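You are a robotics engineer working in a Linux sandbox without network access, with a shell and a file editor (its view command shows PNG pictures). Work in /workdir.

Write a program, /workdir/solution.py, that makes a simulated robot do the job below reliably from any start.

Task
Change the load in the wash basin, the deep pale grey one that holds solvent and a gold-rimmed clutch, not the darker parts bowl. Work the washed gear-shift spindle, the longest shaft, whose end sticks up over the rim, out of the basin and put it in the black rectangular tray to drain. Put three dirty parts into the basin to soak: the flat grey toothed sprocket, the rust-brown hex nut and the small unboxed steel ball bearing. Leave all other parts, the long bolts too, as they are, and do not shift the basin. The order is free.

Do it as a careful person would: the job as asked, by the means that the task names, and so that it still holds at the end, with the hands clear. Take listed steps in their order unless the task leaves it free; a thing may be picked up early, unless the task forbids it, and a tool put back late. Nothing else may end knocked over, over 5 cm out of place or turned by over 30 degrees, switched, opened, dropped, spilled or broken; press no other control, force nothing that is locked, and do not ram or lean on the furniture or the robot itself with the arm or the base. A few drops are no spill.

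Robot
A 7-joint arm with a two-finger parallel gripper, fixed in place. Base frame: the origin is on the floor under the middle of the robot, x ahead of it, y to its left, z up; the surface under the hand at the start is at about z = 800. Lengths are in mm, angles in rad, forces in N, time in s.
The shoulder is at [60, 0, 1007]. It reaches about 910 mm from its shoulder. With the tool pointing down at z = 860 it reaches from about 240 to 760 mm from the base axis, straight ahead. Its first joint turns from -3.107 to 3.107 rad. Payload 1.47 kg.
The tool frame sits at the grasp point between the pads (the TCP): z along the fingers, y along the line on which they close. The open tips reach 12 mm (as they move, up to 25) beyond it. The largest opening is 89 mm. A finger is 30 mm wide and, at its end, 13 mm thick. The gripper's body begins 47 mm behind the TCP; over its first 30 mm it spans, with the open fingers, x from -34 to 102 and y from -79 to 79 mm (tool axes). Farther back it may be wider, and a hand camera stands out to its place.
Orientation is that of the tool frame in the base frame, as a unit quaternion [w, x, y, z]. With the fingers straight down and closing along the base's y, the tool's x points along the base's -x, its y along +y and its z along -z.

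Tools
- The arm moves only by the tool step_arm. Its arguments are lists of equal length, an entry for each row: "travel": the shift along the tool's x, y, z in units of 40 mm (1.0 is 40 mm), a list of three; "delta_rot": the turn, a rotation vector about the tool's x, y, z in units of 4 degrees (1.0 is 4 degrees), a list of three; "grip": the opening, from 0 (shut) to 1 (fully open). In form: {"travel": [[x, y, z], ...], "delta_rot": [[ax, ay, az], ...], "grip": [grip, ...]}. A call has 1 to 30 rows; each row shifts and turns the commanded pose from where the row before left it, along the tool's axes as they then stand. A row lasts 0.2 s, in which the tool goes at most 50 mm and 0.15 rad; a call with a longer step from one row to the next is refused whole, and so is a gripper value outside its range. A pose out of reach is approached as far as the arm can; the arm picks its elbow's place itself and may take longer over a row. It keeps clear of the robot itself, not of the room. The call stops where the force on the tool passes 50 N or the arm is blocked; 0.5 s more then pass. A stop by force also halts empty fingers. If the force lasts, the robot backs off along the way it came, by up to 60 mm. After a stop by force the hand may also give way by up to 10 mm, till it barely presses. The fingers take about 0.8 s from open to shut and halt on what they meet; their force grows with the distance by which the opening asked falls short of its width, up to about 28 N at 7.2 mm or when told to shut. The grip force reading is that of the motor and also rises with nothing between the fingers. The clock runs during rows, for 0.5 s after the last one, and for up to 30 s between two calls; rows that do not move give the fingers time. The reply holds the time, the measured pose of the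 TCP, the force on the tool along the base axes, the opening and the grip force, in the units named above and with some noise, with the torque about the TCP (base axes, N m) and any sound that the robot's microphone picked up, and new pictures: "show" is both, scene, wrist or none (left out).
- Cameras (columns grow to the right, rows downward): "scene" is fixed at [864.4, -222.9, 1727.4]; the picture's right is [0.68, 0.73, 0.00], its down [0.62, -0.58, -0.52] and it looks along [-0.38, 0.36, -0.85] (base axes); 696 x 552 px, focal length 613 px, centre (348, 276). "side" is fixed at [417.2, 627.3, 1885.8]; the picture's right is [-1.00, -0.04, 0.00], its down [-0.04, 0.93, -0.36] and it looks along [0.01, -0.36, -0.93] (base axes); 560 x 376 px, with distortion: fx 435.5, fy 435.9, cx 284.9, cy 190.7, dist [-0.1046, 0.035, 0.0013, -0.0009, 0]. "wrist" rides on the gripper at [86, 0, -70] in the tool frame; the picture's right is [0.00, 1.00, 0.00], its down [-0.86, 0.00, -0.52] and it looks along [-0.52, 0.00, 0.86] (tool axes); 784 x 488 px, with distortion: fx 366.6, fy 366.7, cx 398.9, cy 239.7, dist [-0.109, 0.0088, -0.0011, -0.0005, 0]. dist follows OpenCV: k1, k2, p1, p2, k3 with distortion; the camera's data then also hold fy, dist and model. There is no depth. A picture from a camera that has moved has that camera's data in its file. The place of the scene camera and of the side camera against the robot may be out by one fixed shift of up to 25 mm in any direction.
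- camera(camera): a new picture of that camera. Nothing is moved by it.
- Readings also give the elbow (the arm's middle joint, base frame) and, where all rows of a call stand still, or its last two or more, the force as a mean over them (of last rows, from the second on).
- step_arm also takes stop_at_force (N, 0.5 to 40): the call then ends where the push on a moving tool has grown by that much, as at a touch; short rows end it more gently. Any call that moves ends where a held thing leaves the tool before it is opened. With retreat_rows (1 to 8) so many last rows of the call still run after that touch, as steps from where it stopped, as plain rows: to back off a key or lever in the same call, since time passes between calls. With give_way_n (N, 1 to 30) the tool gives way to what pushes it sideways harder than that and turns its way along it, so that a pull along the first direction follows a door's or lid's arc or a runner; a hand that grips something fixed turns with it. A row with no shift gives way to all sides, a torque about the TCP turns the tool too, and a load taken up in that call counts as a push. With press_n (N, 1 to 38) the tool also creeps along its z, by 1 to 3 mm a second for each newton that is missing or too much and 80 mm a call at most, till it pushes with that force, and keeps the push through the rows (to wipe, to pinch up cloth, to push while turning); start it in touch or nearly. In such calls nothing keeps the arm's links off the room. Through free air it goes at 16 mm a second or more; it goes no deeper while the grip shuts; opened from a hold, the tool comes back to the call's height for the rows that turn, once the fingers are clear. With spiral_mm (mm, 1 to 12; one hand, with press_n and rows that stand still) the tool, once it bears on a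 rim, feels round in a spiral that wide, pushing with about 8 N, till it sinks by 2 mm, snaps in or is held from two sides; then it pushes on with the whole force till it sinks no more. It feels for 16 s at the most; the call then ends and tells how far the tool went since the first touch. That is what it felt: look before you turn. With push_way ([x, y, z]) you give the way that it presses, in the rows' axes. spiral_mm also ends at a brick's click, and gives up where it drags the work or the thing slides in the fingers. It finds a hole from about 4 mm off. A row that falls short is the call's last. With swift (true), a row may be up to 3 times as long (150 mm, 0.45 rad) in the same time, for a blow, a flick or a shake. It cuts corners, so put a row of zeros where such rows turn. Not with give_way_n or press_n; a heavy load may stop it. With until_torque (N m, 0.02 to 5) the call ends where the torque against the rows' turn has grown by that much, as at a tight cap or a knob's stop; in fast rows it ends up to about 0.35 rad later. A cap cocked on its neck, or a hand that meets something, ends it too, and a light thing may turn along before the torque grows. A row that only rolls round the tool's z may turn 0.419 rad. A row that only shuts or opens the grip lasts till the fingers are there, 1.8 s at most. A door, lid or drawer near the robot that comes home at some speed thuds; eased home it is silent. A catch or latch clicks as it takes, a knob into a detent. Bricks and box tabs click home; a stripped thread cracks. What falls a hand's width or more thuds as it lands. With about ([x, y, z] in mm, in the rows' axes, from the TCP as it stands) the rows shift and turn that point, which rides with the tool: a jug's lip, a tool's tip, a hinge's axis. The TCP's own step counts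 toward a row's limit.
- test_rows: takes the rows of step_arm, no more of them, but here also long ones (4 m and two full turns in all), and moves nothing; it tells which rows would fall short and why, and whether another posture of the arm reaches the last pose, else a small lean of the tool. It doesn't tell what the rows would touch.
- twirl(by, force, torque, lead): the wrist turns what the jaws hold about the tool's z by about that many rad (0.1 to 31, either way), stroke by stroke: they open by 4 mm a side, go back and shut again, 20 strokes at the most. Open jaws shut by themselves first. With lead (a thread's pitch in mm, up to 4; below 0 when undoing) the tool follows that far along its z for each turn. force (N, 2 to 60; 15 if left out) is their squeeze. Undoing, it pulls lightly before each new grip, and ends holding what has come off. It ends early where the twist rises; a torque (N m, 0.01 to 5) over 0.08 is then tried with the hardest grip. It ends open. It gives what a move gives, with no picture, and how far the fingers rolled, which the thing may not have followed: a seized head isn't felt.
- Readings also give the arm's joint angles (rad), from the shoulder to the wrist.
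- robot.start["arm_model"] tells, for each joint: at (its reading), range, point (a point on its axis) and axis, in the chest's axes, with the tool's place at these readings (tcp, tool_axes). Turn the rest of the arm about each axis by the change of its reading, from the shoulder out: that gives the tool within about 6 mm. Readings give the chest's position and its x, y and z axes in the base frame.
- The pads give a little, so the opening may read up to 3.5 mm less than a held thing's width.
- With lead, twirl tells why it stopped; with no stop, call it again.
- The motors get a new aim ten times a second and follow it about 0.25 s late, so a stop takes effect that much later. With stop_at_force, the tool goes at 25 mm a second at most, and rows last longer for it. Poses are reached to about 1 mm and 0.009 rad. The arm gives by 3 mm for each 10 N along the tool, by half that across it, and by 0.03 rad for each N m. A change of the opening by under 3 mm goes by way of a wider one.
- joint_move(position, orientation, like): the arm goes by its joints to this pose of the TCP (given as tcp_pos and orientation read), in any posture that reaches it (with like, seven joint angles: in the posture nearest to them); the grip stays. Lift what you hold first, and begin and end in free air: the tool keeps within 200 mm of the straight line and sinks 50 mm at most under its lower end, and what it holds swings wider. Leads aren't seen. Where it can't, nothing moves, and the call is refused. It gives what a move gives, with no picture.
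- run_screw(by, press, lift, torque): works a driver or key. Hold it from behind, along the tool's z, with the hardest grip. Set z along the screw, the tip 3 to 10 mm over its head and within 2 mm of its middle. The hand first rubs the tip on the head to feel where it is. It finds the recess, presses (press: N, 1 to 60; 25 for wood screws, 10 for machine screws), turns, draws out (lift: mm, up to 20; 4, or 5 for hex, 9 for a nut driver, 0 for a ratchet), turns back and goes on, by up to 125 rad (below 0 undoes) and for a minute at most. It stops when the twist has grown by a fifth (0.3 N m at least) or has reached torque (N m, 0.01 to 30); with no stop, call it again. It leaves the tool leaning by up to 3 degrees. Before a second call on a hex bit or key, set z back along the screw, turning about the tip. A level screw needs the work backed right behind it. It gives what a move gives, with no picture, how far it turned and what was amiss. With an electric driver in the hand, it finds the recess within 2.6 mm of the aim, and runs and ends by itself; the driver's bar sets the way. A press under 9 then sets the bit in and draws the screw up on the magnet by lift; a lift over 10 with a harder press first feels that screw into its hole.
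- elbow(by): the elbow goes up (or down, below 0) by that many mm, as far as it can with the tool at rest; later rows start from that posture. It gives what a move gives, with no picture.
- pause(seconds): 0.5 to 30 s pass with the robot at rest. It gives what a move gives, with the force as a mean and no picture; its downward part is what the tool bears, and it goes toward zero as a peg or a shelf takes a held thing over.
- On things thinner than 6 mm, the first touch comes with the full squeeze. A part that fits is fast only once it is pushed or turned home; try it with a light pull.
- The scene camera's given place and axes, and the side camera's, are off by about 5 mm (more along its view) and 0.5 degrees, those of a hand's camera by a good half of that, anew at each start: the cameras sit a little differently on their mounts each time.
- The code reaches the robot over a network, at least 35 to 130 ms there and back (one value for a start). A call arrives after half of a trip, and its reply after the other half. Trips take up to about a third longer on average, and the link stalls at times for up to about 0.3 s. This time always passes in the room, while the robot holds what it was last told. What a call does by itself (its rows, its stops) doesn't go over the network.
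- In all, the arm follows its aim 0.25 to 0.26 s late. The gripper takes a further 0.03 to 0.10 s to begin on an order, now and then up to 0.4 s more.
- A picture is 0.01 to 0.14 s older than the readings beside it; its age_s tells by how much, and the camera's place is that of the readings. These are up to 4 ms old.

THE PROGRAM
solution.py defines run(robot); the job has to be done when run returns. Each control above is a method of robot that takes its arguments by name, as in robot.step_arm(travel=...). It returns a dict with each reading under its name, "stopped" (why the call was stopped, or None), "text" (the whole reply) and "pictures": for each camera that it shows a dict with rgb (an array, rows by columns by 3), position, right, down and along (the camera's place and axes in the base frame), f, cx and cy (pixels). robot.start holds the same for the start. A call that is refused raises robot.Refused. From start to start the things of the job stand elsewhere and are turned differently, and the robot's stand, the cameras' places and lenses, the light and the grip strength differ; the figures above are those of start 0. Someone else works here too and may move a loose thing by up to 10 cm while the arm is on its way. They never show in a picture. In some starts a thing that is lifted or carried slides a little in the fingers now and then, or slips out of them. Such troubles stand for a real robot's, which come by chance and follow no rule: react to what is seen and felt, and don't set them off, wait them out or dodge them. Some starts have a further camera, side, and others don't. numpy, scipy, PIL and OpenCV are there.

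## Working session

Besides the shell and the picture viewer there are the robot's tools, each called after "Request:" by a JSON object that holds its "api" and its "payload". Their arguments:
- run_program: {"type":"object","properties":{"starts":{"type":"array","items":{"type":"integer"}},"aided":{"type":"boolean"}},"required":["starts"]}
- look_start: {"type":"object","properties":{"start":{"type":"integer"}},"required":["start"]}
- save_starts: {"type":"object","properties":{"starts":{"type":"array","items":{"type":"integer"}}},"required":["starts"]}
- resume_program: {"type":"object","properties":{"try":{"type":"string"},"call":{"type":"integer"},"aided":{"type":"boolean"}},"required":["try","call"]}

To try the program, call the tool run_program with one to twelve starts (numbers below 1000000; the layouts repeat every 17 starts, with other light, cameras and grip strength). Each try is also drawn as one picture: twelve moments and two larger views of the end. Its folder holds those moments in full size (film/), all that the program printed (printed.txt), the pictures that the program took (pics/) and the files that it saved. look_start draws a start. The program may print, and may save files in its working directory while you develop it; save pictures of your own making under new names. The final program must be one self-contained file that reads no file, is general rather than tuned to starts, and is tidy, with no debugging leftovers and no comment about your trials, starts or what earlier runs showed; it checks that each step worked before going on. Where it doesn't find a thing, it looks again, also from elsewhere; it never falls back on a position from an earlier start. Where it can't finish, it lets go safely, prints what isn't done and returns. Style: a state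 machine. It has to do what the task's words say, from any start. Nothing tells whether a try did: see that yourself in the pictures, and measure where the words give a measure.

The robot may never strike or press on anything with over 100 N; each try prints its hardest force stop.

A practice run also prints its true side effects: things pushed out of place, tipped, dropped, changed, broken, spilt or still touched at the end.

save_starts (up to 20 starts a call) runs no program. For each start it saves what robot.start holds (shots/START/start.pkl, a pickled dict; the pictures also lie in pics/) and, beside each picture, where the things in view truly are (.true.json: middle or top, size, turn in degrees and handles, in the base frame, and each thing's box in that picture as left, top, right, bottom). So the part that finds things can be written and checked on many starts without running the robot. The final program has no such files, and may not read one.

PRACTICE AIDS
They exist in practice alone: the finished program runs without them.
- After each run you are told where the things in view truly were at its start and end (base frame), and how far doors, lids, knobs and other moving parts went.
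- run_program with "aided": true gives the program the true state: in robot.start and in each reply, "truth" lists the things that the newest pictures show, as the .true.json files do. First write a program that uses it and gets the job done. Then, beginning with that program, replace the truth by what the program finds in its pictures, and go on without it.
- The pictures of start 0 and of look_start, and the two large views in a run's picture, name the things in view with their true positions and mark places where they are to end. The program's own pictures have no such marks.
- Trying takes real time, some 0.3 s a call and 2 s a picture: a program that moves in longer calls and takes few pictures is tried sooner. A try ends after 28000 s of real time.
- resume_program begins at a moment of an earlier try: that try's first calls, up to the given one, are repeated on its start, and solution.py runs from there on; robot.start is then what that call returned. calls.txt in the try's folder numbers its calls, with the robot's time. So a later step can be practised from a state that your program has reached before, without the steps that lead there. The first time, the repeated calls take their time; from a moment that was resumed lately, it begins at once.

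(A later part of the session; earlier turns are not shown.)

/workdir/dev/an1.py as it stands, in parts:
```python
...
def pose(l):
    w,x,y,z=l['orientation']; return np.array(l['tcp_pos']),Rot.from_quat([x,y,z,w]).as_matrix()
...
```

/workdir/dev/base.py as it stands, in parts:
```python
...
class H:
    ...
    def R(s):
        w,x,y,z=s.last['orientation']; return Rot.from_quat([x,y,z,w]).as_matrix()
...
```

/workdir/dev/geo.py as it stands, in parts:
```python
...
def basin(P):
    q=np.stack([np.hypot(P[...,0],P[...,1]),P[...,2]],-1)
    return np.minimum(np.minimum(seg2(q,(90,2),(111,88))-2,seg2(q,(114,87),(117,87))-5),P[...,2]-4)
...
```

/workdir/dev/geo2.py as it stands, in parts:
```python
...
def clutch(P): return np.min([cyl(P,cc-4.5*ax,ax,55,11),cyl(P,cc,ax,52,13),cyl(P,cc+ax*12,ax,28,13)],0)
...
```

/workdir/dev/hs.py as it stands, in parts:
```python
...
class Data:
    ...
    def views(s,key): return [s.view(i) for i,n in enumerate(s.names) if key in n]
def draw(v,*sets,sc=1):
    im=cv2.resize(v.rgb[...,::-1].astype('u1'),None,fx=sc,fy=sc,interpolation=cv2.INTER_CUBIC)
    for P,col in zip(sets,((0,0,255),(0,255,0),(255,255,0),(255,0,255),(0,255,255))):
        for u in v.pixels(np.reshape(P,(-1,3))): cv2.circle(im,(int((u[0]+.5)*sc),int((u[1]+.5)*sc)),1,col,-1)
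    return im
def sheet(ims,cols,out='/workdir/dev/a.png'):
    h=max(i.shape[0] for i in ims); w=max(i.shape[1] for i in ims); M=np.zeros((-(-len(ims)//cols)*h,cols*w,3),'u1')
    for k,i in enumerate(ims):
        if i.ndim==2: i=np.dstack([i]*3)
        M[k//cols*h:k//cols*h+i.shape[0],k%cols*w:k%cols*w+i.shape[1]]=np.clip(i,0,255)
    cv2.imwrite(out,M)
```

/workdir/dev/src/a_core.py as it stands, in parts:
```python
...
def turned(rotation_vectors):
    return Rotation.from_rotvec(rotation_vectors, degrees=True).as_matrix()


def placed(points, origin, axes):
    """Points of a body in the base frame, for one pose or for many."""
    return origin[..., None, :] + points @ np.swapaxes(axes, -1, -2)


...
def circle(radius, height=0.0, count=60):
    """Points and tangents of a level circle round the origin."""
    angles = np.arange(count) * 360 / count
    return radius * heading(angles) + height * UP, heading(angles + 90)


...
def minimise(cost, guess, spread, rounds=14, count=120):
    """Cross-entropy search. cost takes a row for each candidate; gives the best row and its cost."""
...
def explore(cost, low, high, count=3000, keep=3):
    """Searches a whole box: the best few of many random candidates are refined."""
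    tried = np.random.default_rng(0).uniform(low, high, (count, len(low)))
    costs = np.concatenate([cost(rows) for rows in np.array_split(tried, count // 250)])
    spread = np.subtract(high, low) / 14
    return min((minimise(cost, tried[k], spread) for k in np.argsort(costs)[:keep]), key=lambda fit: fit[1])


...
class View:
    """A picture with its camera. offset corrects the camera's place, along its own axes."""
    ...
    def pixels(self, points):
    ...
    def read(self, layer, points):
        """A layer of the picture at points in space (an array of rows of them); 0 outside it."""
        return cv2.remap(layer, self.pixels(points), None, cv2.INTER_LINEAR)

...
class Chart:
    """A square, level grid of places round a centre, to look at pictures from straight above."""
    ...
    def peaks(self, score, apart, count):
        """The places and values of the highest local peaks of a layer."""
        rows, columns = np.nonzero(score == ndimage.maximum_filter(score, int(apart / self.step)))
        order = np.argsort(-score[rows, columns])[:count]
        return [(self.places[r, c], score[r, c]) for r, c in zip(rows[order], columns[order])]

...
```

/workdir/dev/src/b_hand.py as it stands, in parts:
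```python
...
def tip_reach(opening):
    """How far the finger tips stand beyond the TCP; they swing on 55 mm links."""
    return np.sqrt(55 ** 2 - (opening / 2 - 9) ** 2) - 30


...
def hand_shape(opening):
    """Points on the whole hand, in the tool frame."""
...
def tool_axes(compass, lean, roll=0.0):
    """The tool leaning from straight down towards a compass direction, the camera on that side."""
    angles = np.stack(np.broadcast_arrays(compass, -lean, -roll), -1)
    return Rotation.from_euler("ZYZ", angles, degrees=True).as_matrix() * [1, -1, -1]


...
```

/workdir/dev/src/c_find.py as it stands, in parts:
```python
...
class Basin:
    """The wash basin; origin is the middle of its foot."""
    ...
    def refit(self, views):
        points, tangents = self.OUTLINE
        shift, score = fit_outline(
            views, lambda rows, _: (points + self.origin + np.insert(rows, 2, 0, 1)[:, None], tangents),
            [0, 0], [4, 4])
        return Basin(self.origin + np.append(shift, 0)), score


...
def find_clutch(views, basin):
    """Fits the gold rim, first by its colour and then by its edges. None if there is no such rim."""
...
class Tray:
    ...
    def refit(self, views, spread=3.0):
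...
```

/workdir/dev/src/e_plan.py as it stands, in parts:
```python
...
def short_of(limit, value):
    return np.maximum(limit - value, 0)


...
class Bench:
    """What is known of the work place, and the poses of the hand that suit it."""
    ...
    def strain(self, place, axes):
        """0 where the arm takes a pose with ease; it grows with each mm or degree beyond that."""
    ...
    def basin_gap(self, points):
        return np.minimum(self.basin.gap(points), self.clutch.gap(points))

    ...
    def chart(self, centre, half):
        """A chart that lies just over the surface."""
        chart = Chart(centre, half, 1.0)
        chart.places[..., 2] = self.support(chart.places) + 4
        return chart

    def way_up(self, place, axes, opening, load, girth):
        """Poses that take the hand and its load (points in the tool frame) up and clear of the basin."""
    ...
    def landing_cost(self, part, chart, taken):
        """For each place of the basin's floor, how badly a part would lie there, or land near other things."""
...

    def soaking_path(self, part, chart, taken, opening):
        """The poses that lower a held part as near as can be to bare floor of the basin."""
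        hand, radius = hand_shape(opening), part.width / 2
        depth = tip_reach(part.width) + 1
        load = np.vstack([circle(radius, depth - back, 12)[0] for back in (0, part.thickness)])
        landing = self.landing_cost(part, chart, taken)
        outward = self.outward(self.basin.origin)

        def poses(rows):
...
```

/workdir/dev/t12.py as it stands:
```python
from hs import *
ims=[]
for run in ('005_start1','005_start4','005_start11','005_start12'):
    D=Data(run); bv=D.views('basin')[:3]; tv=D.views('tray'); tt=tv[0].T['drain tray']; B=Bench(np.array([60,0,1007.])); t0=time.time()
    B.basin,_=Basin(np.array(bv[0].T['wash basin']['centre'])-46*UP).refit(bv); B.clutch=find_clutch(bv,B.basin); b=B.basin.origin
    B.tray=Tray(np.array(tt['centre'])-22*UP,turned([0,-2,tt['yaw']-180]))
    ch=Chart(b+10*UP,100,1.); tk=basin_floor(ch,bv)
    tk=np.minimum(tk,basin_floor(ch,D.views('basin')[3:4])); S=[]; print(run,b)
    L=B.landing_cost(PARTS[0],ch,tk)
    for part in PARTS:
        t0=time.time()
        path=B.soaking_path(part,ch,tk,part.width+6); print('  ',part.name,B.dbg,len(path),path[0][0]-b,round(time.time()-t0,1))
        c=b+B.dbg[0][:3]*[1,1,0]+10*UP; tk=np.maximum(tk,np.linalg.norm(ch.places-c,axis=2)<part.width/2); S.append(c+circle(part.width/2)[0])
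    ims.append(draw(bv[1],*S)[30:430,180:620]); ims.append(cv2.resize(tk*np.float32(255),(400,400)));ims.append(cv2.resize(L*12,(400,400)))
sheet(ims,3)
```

View /workdir/dev/a.png

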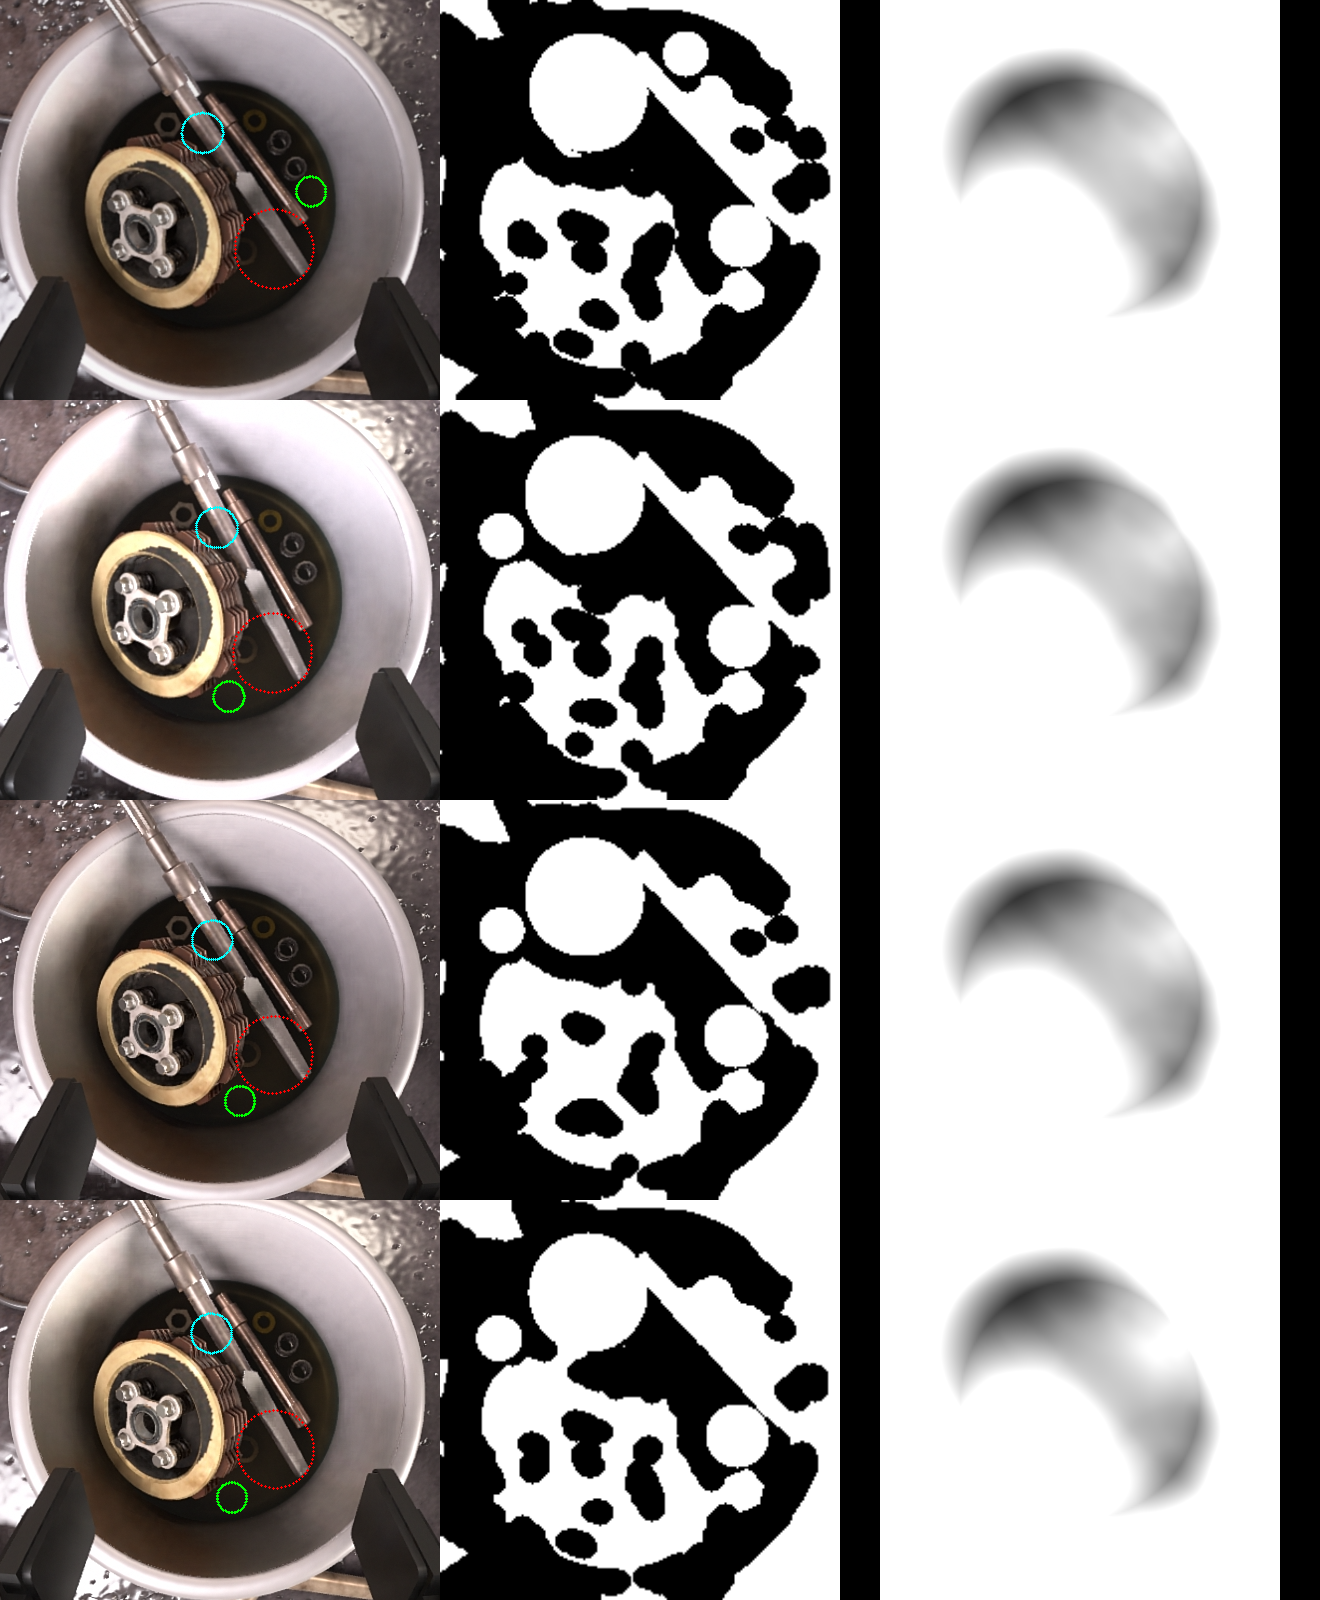

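```bash
cd /workdir/dev; cat > t13.py <<'E'
from hs import *
from scipy.optimize import differential_evolution as de
for run in ('005_start1','005_start4','005_start11','005_start12'):
    D=Data(run); bv=D.views('basin')[:3]; tv=D.views('tray'); tt=tv[0].T['drain tray']; B=Bench(np.array([60,0,1007.])); t0=time.time()
    B.basin,_=Basin(np.array(bv[0].T['wash basin']['centre'])-46*UP).refit(bv); B.clutch=find_clutch(bv,B.basin); b=B.basin.origin
    print(run,b,B.clutch.centre-b,B.clutch.axis)
    for part,spot in ((PARTS[0],(-28,-53)),(PARTS[1],(44,16)),(PARTS[1],(15,-22)),(PARTS[1],(-70,-31)),(PARTS[1],(34,66)),(PARTS[1],(70,38)),(PARTS[1],(-25,-55))):
        opening=part.width+6
        hand, radius = hand_shape(opening), part.width / 2
        depth = tip_reach(part.width) + 1
        load = np.vstack([circle(radius, depth - back, 12)[0] for back in (0, part.thickness)])
        outward = B.outward(b)
        def cost(r):
            rows=np.c_[np.tile(spot,(r.shape[1],1)),r.T]
            axes = tool_axes(outward + rows[:, 3], rows[:, 4], rows[:, 5] + rows[:, 3]); place=b + rows[:, :3] - depth * axes[..., 2]
            points = placed(load, place, axes)
            return 0.1*rows[:,2]+ 0.001 * part.width * np.abs(rows[:, 4])+short_of(4, B.basin_gap(points).min(1))+ short_of(5.5, B.basin_gap(placed(hand, place, axes)).min(1)) + B.strain(place, axes)
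        t0=time.time(); r=de(cost,[(12,100),(-90,90),(0,55),(-120,120)],vectorized=True,updating='deferred',popsize=20,maxiter=100,tol=.003,polish=False,seed=0)
        print('  ',part.name,spot,r.x,round(r.fun,2),r.nit,round(time.time()-t0,1),len(hand))
E
python t13.py
```

```text
005_start1 [803.52 155.03 800.  ] [-32.05  35.19  60.96] [-0.43  0.42  0.8 ]
   sprocket (-28, -53) [ 60.95  75.2   22.81 -58.89] 7.46 89 2.6 600
   hex nut (44, 16) [76.35  8.12 21.84 16.58] 8.14 46 1.2 600
   hex nut (15, -22) [79.11 48.2  22.73 49.96] 8.43 61 1.9 600
   hex nut (-70, -31) [ 58.45  85.67  20.08 -25.77] 6.31 76 2.4 600
   hex nut (34, 66) [ 73.45   7.48  22.11 -21.43] 7.85 49 1.6 600
   hex nut (70, 38) [ 41.06  25.08  31.29 -10.92] 4.83 76 2.5 600
   hex nut (-25, -55) [ 28.38  49.5    4.95 -52.88] 2.95 83 2.7 600
005_start4 [803.1  255.65 800.  ] [-31.82  35.17  61.14] [-0.43  0.42  0.8 ]
   sprocket (-28, -53) [ 61.22  64.72  23.3  -50.42] 7.52 85 2.7 600
   hex nut (44, 16) [76.33 17.24 29.65 23.  ] 8.32 69 2.1 600
   hex nut (15, -22) [79.09 43.5  28.42 53.32] 8.56 67 2.0 600
   hex nut (-70, -31) [ 58.4   79.63  20.05 -18.77] 6.3 55 1.6 600
   hex nut (34, 66) [ 76.26   4.8   30.15 -17.09] 8.32 59 1.9 600
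   hex nut (70, 38) [44.15 30.79 44.64 27.25] 5.44 91 2.9 600
   hex nut (-25, -55) [ 31.81  43.5   10.7  -44.38] 3.43 99 3.1 600
005_start11 [853.36 204.71 800.  ] [-32.03  35.35  60.44] [-0.43  0.42  0.8 ]
   sprocket (-28, -53) [ 63.7   44.59  24.6  -46.05] 7.85 72 2.3 600
   hex nut (44, 16) [78.58  7.95 37.62 20.95] 8.72 63 2.0 600
   hex nut (15, -22) [81.84 25.7  31.45 48.69] 8.91 52 1.7 600
   hex nut (-70, -31) [ 61.36  59.16  16.59 -18.09] 6.52 74 2.3 600
   hex nut (34, 66) [ 77.55  -5.12  39.19 -19.18] 8.66 63 2.0 600
   hex nut (70, 38) [64.74  0.06 48.67 -0.01] 7.59 66 2.1 600
   hex nut (-25, -55) [ 42.71  35.87  20.51 -45.69] 4.74 100 3.0 600
005_start12 [802.11 203.92 800.  ] [-31.52  35.66  60.81] [-0.42  0.42  0.8 ]
   sprocket (-28, -53) [ 39.38 -11.05   4.13 -52.19] 4.7 100 3.2 600
   hex nut (44, 16) [76.83 14.53 24.92 19.19] 8.26 60 1.7 600
   hex nut (15, -22) [78.62 45.6  24.75 52.74] 8.43 64 1.7 600
   hex nut (-70, -31) [ 58.52  82.89  19.78 -22.43] 6.31 51 1.1 600
   hex nut (34, 66) [ 75.5    6.9   25.47 -18.13] 8.14 47 1.0 600
   hex nut (70, 38) [41.95 25.61 35.21  2.07] 5.0 69 1.7 600
   hex nut (-25, -55) [ 29.03  40.66   6.17 -47.34] 3.05 85 2.1 600
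```

```bash
cd /workdir; ls runs/005_start1/film runs/004_start0 runs/003_start0 runs/002_start0 | head -120; head -c 1500 dev/geo.py
```

```text
runs/002_start0:
10_wrist.pkl
11_wrist.pkl
12_wrist.pkl
13_wrist.pkl
14_wrist.pkl
1_wrist.pkl
2_wrist.pkl
3_wrist.pkl
4_wrist.pkl
5_wrist.pkl
6_scene.pkl
7_side.pkl
8_wrist.pkl
9_scene.pkl
calls.txt
film
film.png
pics
printed.txt
solution.py

runs/003_start0:
1_wrist.pkl
2_wrist.pkl
3_wrist.pkl
4_wrist.pkl
5_wrist.pkl
6_scene.pkl
7_scene.pkl
8_scene.pkl
9_scene.pkl
calls.txt
film
film.png
pics
printed.txt
solution.py

runs/004_start0:
00survey_wrist.pkl
01near_wrist.pkl
02tray_wrist.pkl
03tray_wrist.pkl
04basin_wrist.pkl
05basin_wrist.pkl
06basin_wrist.pkl
07pre_wrist.pkl
08pre2_wrist.pkl
09at_wrist.pkl
10gripped_wrist.pkl
11off_wrist.pkl
12up_wrist.pkl
13up2_wrist.pkl
14up2_scene.pkl
15over_wrist.pkl
16low_wrist.pkl
17touch_wrist.pkl
18rel_wrist.pkl
19after_wrist.pkl
20tray_wrist.pkl
21above_wrist.pkl
22close_wrist.pkl
23held_wrist.pkl
24overbasin_wrist.pkl
25inbasin_wrist.pkl
26basin_wrist.pkl
27above_wrist.pkl
28close_wrist.pkl
29held_wrist.pkl
30overbasin_wrist.pkl
31inbasin_wrist.pkl
32basin_wrist.pkl
33above_wrist.pkl
34close_wrist.pkl
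35held_wrist.pkl
36overbasin_wrist.pkl
37inbasin_wrist.pkl
38basin_wrist.pkl
39basin_wrist.pkl
40survey_wrist.pkl
calls.txt
film
film.png
pics
printed.txt
solution.py

runs/005_start1/film:
00_0s.png
01_12s.png
02_31s.png
03_42s.png
04_60s.png
05_73s.png
06_93s.png
07_104s.png
08_126s.png
09_141s.png
10_168s.png
11_179s.png
import numpy as np, sys
sys.path.insert(0,'/workdir/dev')
from scipy.spatial.transform import Rotation as Rot
from scipy.optimize import minimize
np.set_printoptions(precision=2,suppress=True,linewidth=200)
def ext(w): return 12+np.sqrt(55**2-(35.5-(89-w)/2)**2)-42
def box(x,y,z,s=7):
    g=[np.linspace(a,b,int(np.ceil(abs(b-a)/s))+1) for a,b in (x,y,z)]
    P=np.stack(np.meshgrid(*g,indexing='ij'),-1); m=np.ones(P.shape[:3],bool); m[1:-1,1:-1,1:-1]=False
    return P[m]
def hand(w):
    t=ext(w); h=w/2
    parts=[box((-16,16),(h,h+7),(t-45,t)),box((-11,11),(h+7,h+13),(t-45,t-8)),box((-15,15),(h,h+20),(t-54,t-40)),box((-13,13),(h+10,h+34),(t-68,t-52)),
           box((-7,7),(62,79),(-62,-42)),box((-7,7),(52,86),(-88,-60))]
    P=np.vstack(parts); P=np.vstack([P,P*[1,-1,1]])
    body=box((-1,1),(-53,53),(-150,-47),8)[:, :]
    B=box((-23,23),(-53,53),(-150,-47),8); B[:,0]*=1+(-47-B[:,2])/103*0.65
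    return np.vstack([P,B,box((-57,-33),(-15,15),(-122,-80)),box((74,112),(-16,16),(-100,-64)),box((-40,40),(-40,40),(-260,-150),20)])
def cyl(P,c,ax,r,h):
    d=P-c; a=d@ax; rr=np.sqrt(np.maximum((d*d).sum(-1)-a*a,0)); q=np.stack([rr-r,np.abs(a)-h],-1)
    return np.linalg.norm(np.maximum(q,0),axis=-1)+np.minimum(q.max(-1),0)
def seg2(q,a,b):
    a=np.array(a,float);b=np.array(b,float); t=np.clip((q-a)@(b-a)/((b-a)@(b-a)),0,1); return np.linalg.norm(q-a-t[...,None]*(b-a),axis=-1)
def basin(P):
    q=np.stack([np.hypot(P[...,0],P[...,1]),P[...,2]],-1)
    return np.minimum(np.minimum(
```

```bash
cd /workdir/dev; cat > t14.py <<'E'
from hs import *
ims=[]
for f in ['003_start0/6_scene','003_start0/7_scene','003_start0/8_scene','003_start0/9_scene','002_start0/6_scene','002_start0/9_scene']:
    r,l=pickle.load(open(f'/workdir/runs/{f}.pkl','rb')); v=View(r['pictures']['scene']); p,R=pose(l); print(f,p,l['opening'],R[:,2],R[:,0],np.linalg.norm(p-v.eye))
    H=placed(hand_shape(l['opening']),p,R); H=H[:150]
    u=(v.pixels(p-50*R[:,2])*3).astype(int); 
    im=draw(v,sc=3); im=cv2.copyMakeBorder(im,330,330,330,330,0)
    ims.append(im[u[1]:u[1]+660,u[0]:u[0]+660])
sheet(ims,3)
E
python t14.py
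```

```text
003_start0/6_scene [ 746.9 -113.4 1333.6] 88.8 [ 0.62 -0.59 -0.52] [ 0.38 -0.36  0.85] 425.29394540717385
003_start0/7_scene [ 746.8 -113.4 1333.7] 26.2 [ 0.62 -0.59 -0.52] [ 0.38 -0.36  0.85] 425.2289971297819
003_start0/8_scene [ 746.8 -111.5 1332.1] 88.8 [ 0.62 -0.58 -0.52] [0.69 0.73 0.01] 427.2023057053884
003_start0/9_scene [ 746.8 -111.5 1332.1] 26.5 [ 0.62 -0.58 -0.52] [0.69 0.73 0.01] 427.2023057053884
002_start0/6_scene [812.  273.8 961. ] 88.8 [ 0.56  0.15 -0.82] [0.79 0.22 0.58] 914.7817280641324
002_start0/9_scene [811.7 275.3 960.7] 0.1 [ 0.56  0.15 -0.82] [0.79 0.22 0.58] 915.8653940399757
```

View /workdir/dev/a.png

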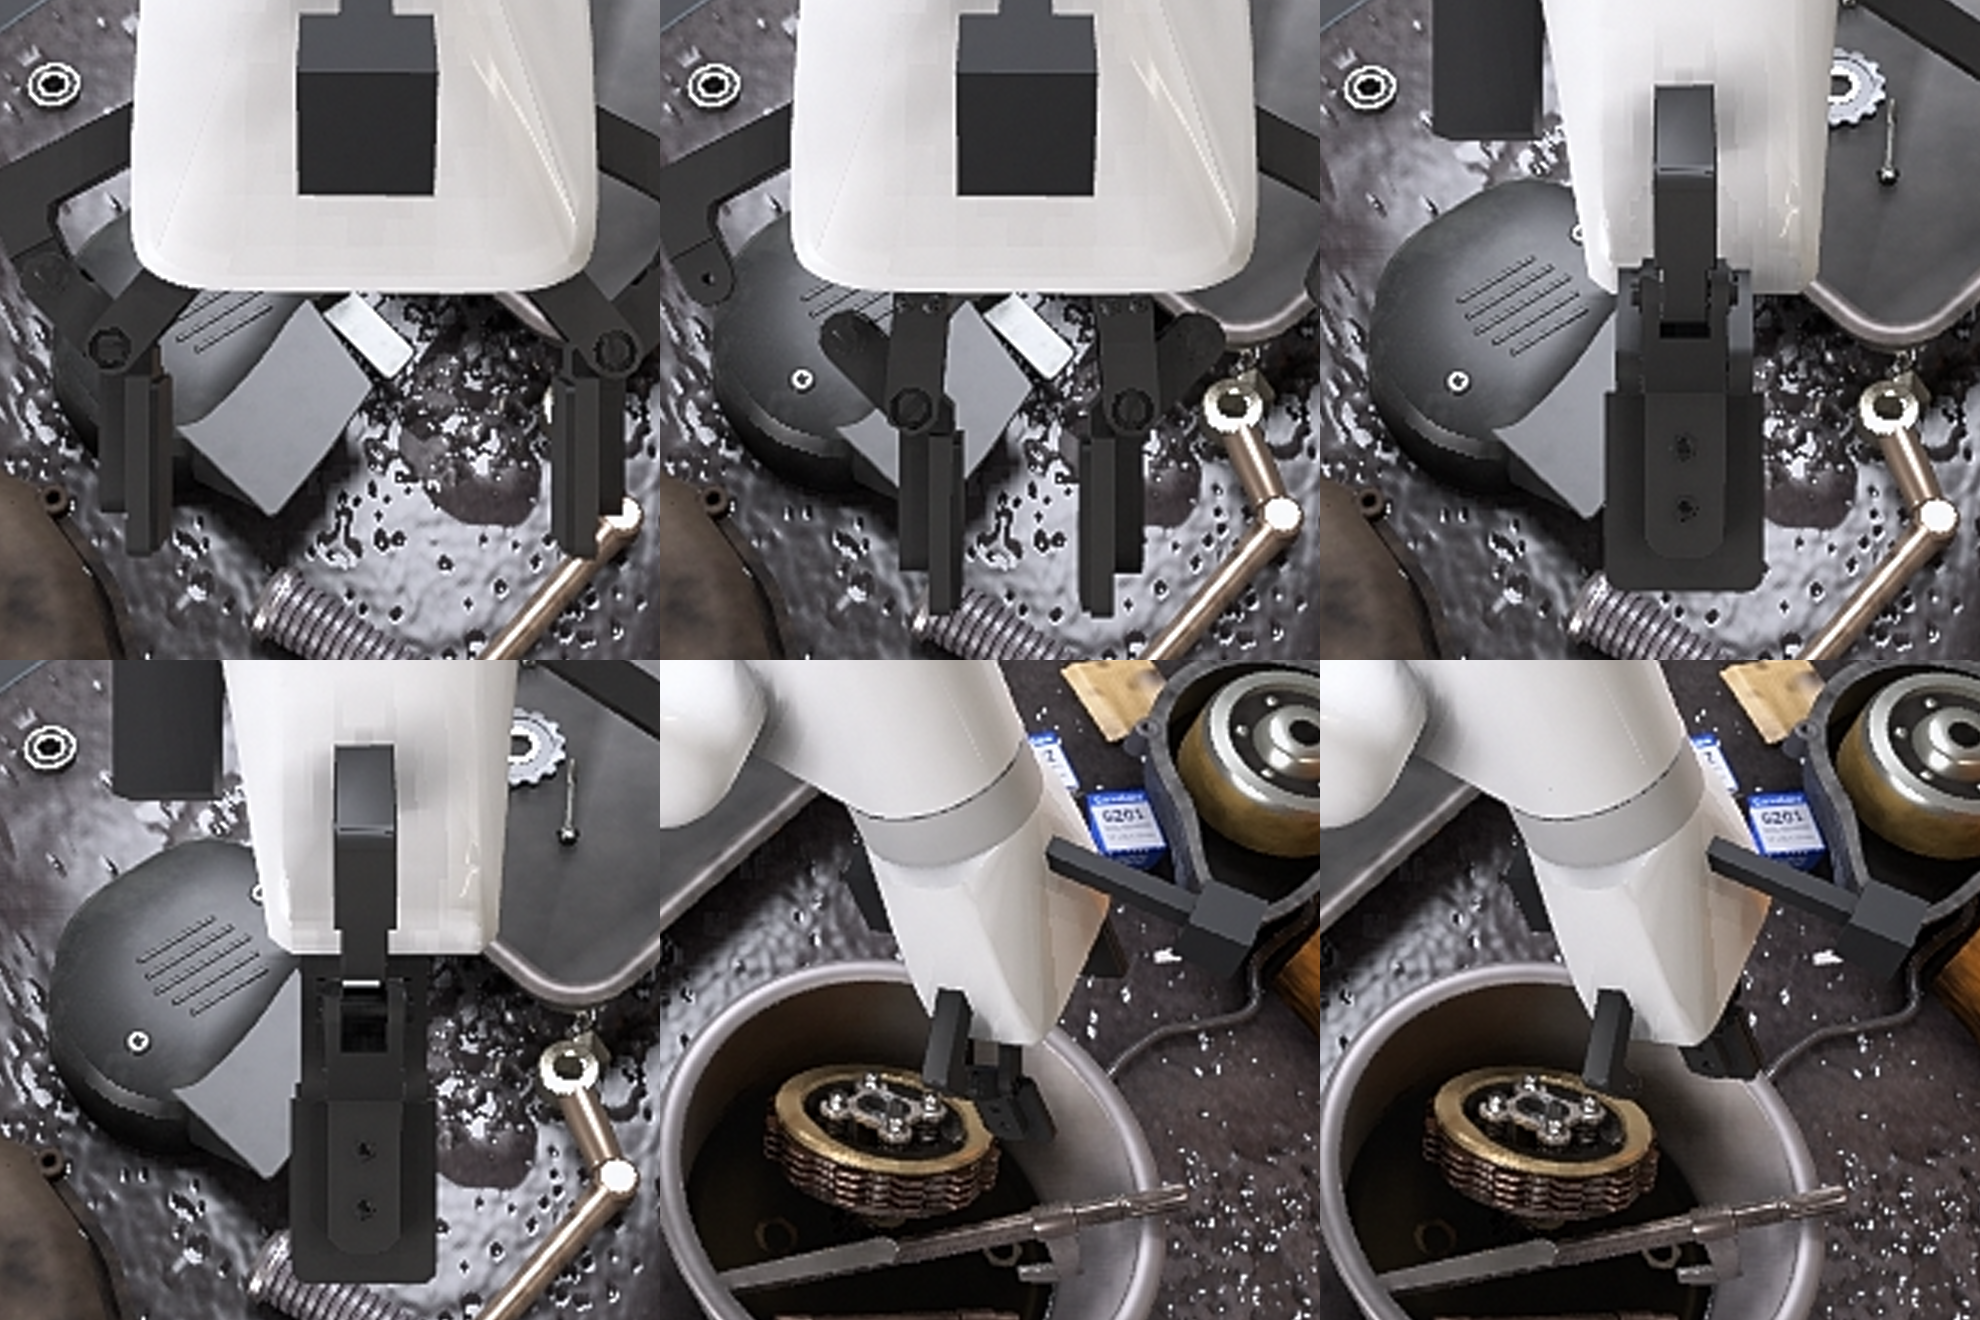

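```bash
cd /workdir/dev; python - <<'E'
s=open('src/e_plan.py').read()
i=s.index("    def soaking_path")
s=s[:i]+'''    def relief(self, chart, margin):
        """How low a point may come over each place of a chart and still keep a margin from basin and clutch."""
        levels = np.arange(0, 125, 1.5)
        near = np.array([self.basin_gap(chart.places * [1, 1, 0] + (BENCH + level) * UP) < margin for level in levels])
        return BENCH + (near * levels[:, None, None]).max(0) + 1

    def soaking_path(self, part, chart, taken, opening):
        """The poses that lower a held part as near as can be to bare floor of the basin."""
        depth = tip_reach(part.width) + 1
        load = np.vstack([circle(part.width / 2, depth - back, 12)[0] for back in (0, part.thickness)])
        body = np.vstack([hand_shape(opening), load])
        body = body[body[:, 2] > -110]
        landing = self.landing_cost(part, chart, taken)
        around = Chart(self.basin.origin, 135, 1.5)
        relief = self.relief(around, MARGIN)
        upright = tool_axes(self.outward(self.basin.origin), 0)

        def poses(rows):
            axes = turned(rows[:, 2:] * [1, 1, 0]) @ turned(rows[:, 4:] * UP) @ upright
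            place = self.basin.origin + np.insert(rows[:, :2], 2, lowest, axis=1) - depth * axes[..., 2]
            points = placed(body, place, axes)
            return place + short_of(around.at(relief, points, BENCH), points[..., 2]).max(1)[:, None] * UP, axes

        def cost(rows):
            place, axes = poses(rows)
            foot = place + depth * axes[..., 2]
            return (chart.at(landing, foot[None], 50.0)[0] + 0.1 * (foot[:, 2] - BENCH) + self.strain(place, axes)
                    + 0.002 * dot(rows[:, 2:4], rows[:, 2:4]) + 0.003 * np.abs(rows[:, 4]))

        spots = [(place - self.basin.origin)[:2] for place, _ in chart.peaks(-landing, 25, 4)]
        for lowest in (14, 45, 70, 110):
            row, _ = min((explore(cost, [*(spot - 14), -35, -50, -100], [*(spot + 14), 35, 10, 100], 5000, 3)
                          for spot in spots), key=lambda fit: fit[1])
            release = tuple(x[0] for x in poses(row[None]))
            path, room = self.way_up(*release, opening, load, 0)
            self.dbg = release[0]+depth*release[1][:,2]-self.basin.origin, row[2:], round(_,1), round(room,1), np.array(spots).round().tolist()
            if room > 2:
                break
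        return path[::-1] + [release]
MARGIN=4.5
'''
open('src/e_plan.py','w').write(s)
E
python t12.py
```

```text
005_start1 [803.52 155.03 800.  ]
   sprocket (array([-25.99, -54.01,  62.67]), array([19.82, -1.85, 61.75]), 11.7, np.float64(7.5), [[-30.0, -52.0], [48.0, 36.0], [58.0, 15.0]]) 7 [-32.6  -63.06 150.01] 5.3
   hex nut (array([-68.  , -38.16,  52.76]), array([ 4.96,  4.96, 24.39]), 6.7, np.float64(4.9), [[-72.0, -31.0], [42.0, 16.0], [23.0, -75.0], [71.0, 33.0]]) 7 [-69.46 -44.42 145.21] 6.0
   ball bearing (array([52.89, 20.18, 33.87]), array([ 21.44, -19.57, -29.47]), 9.3, np.float64(6.3), [[46.0, 17.0], [25.0, -73.0], [13.0, -24.0], [34.0, 66.0]]) 9 [ 42.05   7.15 168.34] 6.8
005_start4 [803.1  255.65 800.  ]
   sprocket (array([-26.  , -54.01,  62.75]), array([19.73, -3.74, 54.84]), 11.2, np.float64(6.4), [[-30.0, -52.0], [48.0, 36.0], [58.0, 15.0]]) 7 [-31.6  -64.67 150.14] 5.6
   hex nut (array([-72.  , -30.99,  60.1 ]), array([ 7.56, -0.09, 14.53]), 6.8, np.float64(5.9), [[-72.0, -31.0], [42.0, 16.0], [71.0, 33.0], [23.0, -75.0]]) 7 [-72.16 -37.27 152.79] 6.2
   ball bearing (array([53.23, 20.87, 43.09]), array([ 25.15, -24.26, -34.28]), 11.2, np.float64(7.0), [[46.0, 18.0], [25.0, -73.0], [13.0, -24.0], [32.0, 67.0]]) 8 [ 42.82   6.26 150.96] 5.6
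005_start11 [853.36 204.71 800.  ]
   sprocket (array([-29.99, -52.  ,  68.08]), array([ 17.17, -12.88,  36.52]), 12.3, np.float64(6.7), [[-30.0, -52.0], [48.0, 36.0], [58.0, 15.0]]) 7 [-39.93 -58.75 155.57] 5.0
   hex nut (array([-71.  , -32.01,  60.39]), array([ 9.84, -5.52, 16.72]), 7.5, np.float64(6.2), [[-72.0, -31.0], [41.0, 14.0], [23.0, -75.0], [9.0, -30.0]]) 7 [-75.02 -39.94 153.05] 5.9
   ball bearing (array([46.7 , 16.99, 75.92]), array([ 11.61, -36.33, -26.25]), 13.2, np.float64(7.9), [[46.0, 17.0], [11.0, -26.0], [34.0, 66.0], [24.0, -75.0]]) 7 [ 30.37  10.09 162.88] 5.9
005_start12 [802.11 203.92 800.  ]
   sprocket (array([-25.99, -54.01,  60.55]), array([20.76, -2.08, 57.77]), 11.4, np.float64(6.6), [[-30.0, -52.0], [48.0, 36.0], [58.0, 15.0]]) 7 [-30.94 -61.79 147.88] 6.0
   hex nut (array([-69.97, -33.77,  57.17]), array([ 7.47,  4.03, 22.81]), 6.8, np.float64(5.4), [[-72.0, -31.0], [42.0, 15.0], [26.0, -74.0], [71.0, 33.0]]) 7 [-71.49 -39.74 149.78] 6.0
   ball bearing (array([48.01, 18.01, 70.93]), array([ 10.03, -23.07, -11.52]), 10.9, np.float64(7.4), [[46.0, 17.0], [13.0, -25.0], [24.0, -75.0], [34.0, 66.0]]) 7 [ 36.16   8.88 161.15] 5.9
```

```bash
cd /workdir/dev; python - <<'E'
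s=open('src/e_plan.py').read()
i=s.index("    def relief")
s=s[:i]+'''    def soaking_path(self, part, chart, taken, opening):
        """The poses that lower a held part as near as can be to bare floor of the basin."""
        depth = tip_reach(part.width) + 1
        load = np.vstack([circle(part.width / 2, depth - back, 12)[0] for back in (0, part.thickness)])
        body = np.vstack([hand_shape(opening), load])
        body = body[body[:, 2] > -105]
        landing = self.landing_cost(part, chart, taken)
        upright = tool_axes(self.outward(self.basin.origin), 0)

        def poses(rows):
            axes = turned(rows[:, 3:] * [1, 1, 0]) @ turned(rows[:, 5:] * UP) @ upright
            return self.basin.origin + rows[:, :3] - depth * axes[..., 2], axes

        def cost(rows):
            place, axes = poses(rows)
            points = placed(body, place, axes)
            return (chart.at(landing, (self.basin.origin + rows[:, :3])[None], 50.0)[0]
                    + 0.12 * rows[:, 2] + short_of(BENCH + 12, points[..., 2].min(1))
                    + 0.8 * short_of(MARGIN, self.basin_gap(points).min(1)) + self.strain(place, axes)
                    + 0.002 * dot(rows[:, 3:5], rows[:, 3:5]) + 0.003 * np.abs(rows[:, 5]))

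        fits = []
        for (place, _), height in itertools.product(chart.peaks(-landing, 25, 3), (35, 75)):
            middle, span = np.r_[(place - self.basin.origin)[:2], height, 0, -20, 0], np.array([12, 12, 12, 35, 30, 100])
            row, _ = explore(cost, middle - span, middle + span, 1500, 1)
            fits.append(minimise(cost, row, [3, 3, 6, 4, 4, 6]))
        print('      ',[(r.round().tolist(),round(c,1)) for r,c in fits])
        for row, _ in sorted(fits, key=lambda fit: fit[1]):
            release = tuple(x[0] for x in poses(row[None]))
            path, room = self.way_up(*release, opening, load, 0)
            self.dbg = row, round(_,1), round(room,1), self.basin_gap(placed(body,*release)).min().round(1)
            if room > 2:
                return path[::-1] + [release]
MARGIN=4.5
'''
open('src/e_plan.py','w').write(s)
E
python t12.py
```

```text
005_start1 [803.52 155.03 800.  ]
       [([-26.0, -54.0, 17.0, 1.0, -2.0, 50.0], 8.5), ([-24.0, -55.0, 62.0, 18.0, -4.0, 63.0], 13.0), ([57.0, 16.0, 40.0, 9.0, -23.0, -26.0], 17.1), ([58.0, 15.0, 81.0, 15.0, -24.0, 1.0], 22.1), ([59.0, 11.0, 30.0, 17.0, -22.0, -30.0], 16.2), ([58.0, 14.0, 47.0, -6.0, -27.0, -23.0], 18.1)]
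   sprocket (array([-23.86, -54.98,  61.7 ,  18.39,  -3.71,  63.42]), 13.0, np.float64(6.8), np.float64(4.5)) 7 [-28.1  -60.58 148.65] 13.1
       [([-63.0, -34.0, 17.0, 6.0, 3.0, 31.0], 6.9), ([-69.0, -36.0, 58.0, 6.0, 2.0, 27.0], 8.0), ([48.0, 13.0, 27.0, 25.0, -18.0, -48.0], 7.4), ([57.0, 22.0, 52.0, 7.0, -24.0, -13.0], 9.6), ([70.0, 31.0, 36.0, 13.0, -26.0, -4.0], 8.5), ([71.0, 33.0, 73.0, 9.0, -27.0, -95.0], 12.9)]
   hex nut (array([ 47.98,  13.  ,  27.43,  25.06, -17.76, -47.87]), 7.4, np.float64(4.6), np.float64(4.5)) 9 [ 39.66  -7.29 161.57] 14.9
       [([-66.0, -33.0, 13.0, -0.0, -4.0, 61.0], 9.0), ([-66.0, -34.0, 60.0, 5.0, 2.0, 32.0], 9.9), ([67.0, 32.0, 36.0, 16.0, -24.0, -7.0], 14.2), ([66.0, 33.0, 48.0, 7.0, -29.0, -24.0], 15.9), ([23.0, -71.0, 33.0, -15.0, -15.0, 88.0], 14.0), ([25.0, -72.0, 49.0, -4.0, -15.0, -84.0], 15.4)]
   ball bearing (array([-66.02, -33.97,  60.34,   4.58,   1.56,  32.4 ]), 9.9, np.float64(6.3), np.float64(4.5)) 7 [-64.37 -40.1  152.31] 12.7
005_start4 [803.1  255.65 800.  ]
       [([-30.0, -52.0, 16.0, 5.0, -6.0, 71.0], 10.7), ([-26.0, -54.0, 63.0, 19.0, -4.0, 56.0], 12.5), ([49.0, 35.0, 48.0, 7.0, -30.0, -13.0], 19.7), ([57.0, 19.0, 53.0, 8.0, -31.0, -20.0], 19.5), ([59.0, 10.0, 34.0, 22.0, -26.0, -43.0], 17.6), ([58.0, 14.0, 50.0, 7.0, -31.0, -22.0], 19.0)]
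   sprocket (array([-26.03, -53.98,  63.2 ,  18.95,  -3.72,  55.64]), 12.5, np.float64(6.2), np.float64(4.5)) 7 [-30.98 -64.57 150.67] 10.8
       [([-72.0, -31.0, 18.0, 9.0, 3.0, 26.0], 7.7), ([-75.0, -23.0, 64.0, 5.0, -9.0, 3.0], 8.8), ([52.0, 19.0, 35.0, 30.0, -23.0, -49.0], 9.2), ([57.0, 22.0, 49.0, 19.0, -27.0, -25.0], 10.3), ([71.0, 33.0, 43.0, 24.0, -30.0, -19.0], 10.4), ([70.0, 33.0, 48.0, 15.0, -33.0, -4.0], 10.6)]
   hex nut (array([-74.77, -22.99,  64.41,   5.47,  -8.56,   2.98]), 8.8, np.float64(6.9), np.float64(4.7)) 7 [-77.58 -26.4  156.93] 14.1
       [([48.0, 18.0, 36.0, 29.0, -22.0, -50.0], 10.0), ([47.0, 18.0, 75.0, 10.0, -27.0, -32.0], 13.4), ([25.0, -74.0, 23.0, -0.0, -17.0, 42.0], 16.3), ([25.0, -70.0, 48.0, -6.0, -20.0, 70.0], 15.7), ([13.0, -25.0, 18.0, 8.0, -16.0, -83.0], 16.6), ([15.0, -26.0, 44.0, 11.0, -15.0, -80.0], 16.9)]
   ball bearing (array([ 47.81,  17.98,  35.8 ,  29.15, -21.57, -49.97]), 10.0, np.float64(3.1), np.float64(4.3)) 9 [ 41.57  -1.05 168.33] 10.0
005_start11 [853.36 204.71 800.  ]
       [([-30.0, -52.0, 20.0, 5.0, -14.0, -82.0], 12.2), ([-30.0, -52.0, 68.0, 17.0, -14.0, 37.0], 13.7), ([48.0, 36.0, 33.0, 17.0, -38.0, -23.0], 27.9), ([58.0, 15.0, 64.0, 9.0, -42.0, -29.0], 22.2), ([49.0, 34.0, 54.0, 10.0, -40.0, -8.0], 23.0), ([58.0, 14.0, 61.0, 14.0, -40.0, -32.0], 22.0)]
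   sprocket (array([-30.03, -51.97,  68.4 ,  17.48, -13.9 ,  36.6 ]), 13.7, np.float64(7.0), np.float64(4.6)) 7 [-38.53 -59.07 155.42] 13.0
       [([-73.0, -26.0, 15.0, 2.0, -9.0, 23.0], 8.6), ([-71.0, -32.0, 66.0, 3.0, -8.0, 15.0], 9.3), ([39.0, 4.0, 30.0, 28.0, -30.0, -68.0], 13.6), ([50.0, 19.0, 70.0, 14.0, -37.0, -22.0], 13.3), ([23.0, -75.0, 22.0, 7.0, -25.0, -64.0], 11.0), ([24.0, -74.0, 56.0, -12.0, -30.0, -10.0], 11.1)]
   hex nut (array([-71.  , -31.98,  65.82,   3.23,  -8.29,  14.54]), 9.3, np.float64(7.1), np.float64(5.5)) 7 [-77.52 -36.72 158.66] 13.8
       [([46.0, 15.0, 45.0, 28.0, -33.0, -43.0], 15.4), ([47.0, 17.0, 75.0, 11.0, -37.0, -28.0], 14.7), ([11.0, -27.0, 22.0, 13.0, -23.0, -74.0], 17.1), ([12.0, -28.0, 81.0, 10.0, -25.0, -49.0], 19.7), ([37.0, 68.0, 51.0, 2.0, -41.0, 27.0], 24.4), ([35.0, 66.0, 78.0, 10.0, -38.0, 14.0], 21.7)]
   ball bearing (array([ 47.14,  16.99,  75.36,  10.99, -36.6 , -27.71]), 14.7, np.float64(7.9), np.float64(4.5)) 7 [ 30.88  10.55 162.43] 11.1
005_start12 [802.11 203.92 800.  ]
       [([-30.0, -52.0, 15.0, 4.0, -3.0, -74.0], 10.9), ([-24.0, -55.0, 64.0, 15.0, -5.0, 60.0], 12.8), ([57.0, 18.0, 41.0, 19.0, -24.0, -30.0], 18.0), ([57.0, 18.0, 50.0, 1.0, -28.0, -15.0], 18.8), ([58.0, 15.0, 34.0, 21.0, -23.0, -31.0], 17.3), ([58.0, 15.0, 41.0, 12.0, -25.0, -34.0], 17.7)]
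   sprocket (array([-24.04, -55.04,  63.75,  14.57,  -4.68,  59.52]), 12.8, np.float64(7.7), np.float64(4.5)) 7 [-28.9  -61.84 151.04] 12.8
       [([-72.0, -31.0, 18.0, 7.0, 5.0, 33.0], 7.4), ([-69.0, -35.0, 57.0, 8.0, 3.0, 22.0], 7.8), ([51.0, 17.0, 30.0, 28.0, -20.0, -50.0], 8.0), ([56.0, 21.0, 44.0, 19.0, -23.0, -25.0], 9.2), ([24.0, -73.0, 37.0, -15.0, -18.0, 81.0], 8.4), ([24.0, -73.0, 52.0, -11.0, -17.0, -5.0], 9.8)]
   hex nut (array([-69.48, -34.74,  56.92,   7.79,   2.72,  22.28]), 7.8, np.float64(5.6), np.float64(4.5)) 7 [-68.67 -40.12 149.58] 10.2
       [([47.0, 17.0, 31.0, 28.0, -19.0, -49.0], 8.6), ([49.0, 19.0, 69.0, 11.0, -23.0, -10.0], 12.4), ([15.0, -26.0, 42.0, 13.0, -12.0, -76.0], 15.5), ([16.0, -26.0, 42.0, 13.0, -12.0, -76.0], 15.6), ([23.0, -71.0, 37.0, -12.0, -17.0, 80.0], 15.2), ([23.0, -74.0, 51.0, -4.0, -16.0, -91.0], 16.2)]
   ball bearing (array([ 46.95,  16.97,  31.46,  27.9 , -18.6 , -49.23]), 8.6, np.float64(4.0), np.float64(4.5)) 9 [ 42.51  -3.86 164.64] 10.6
```

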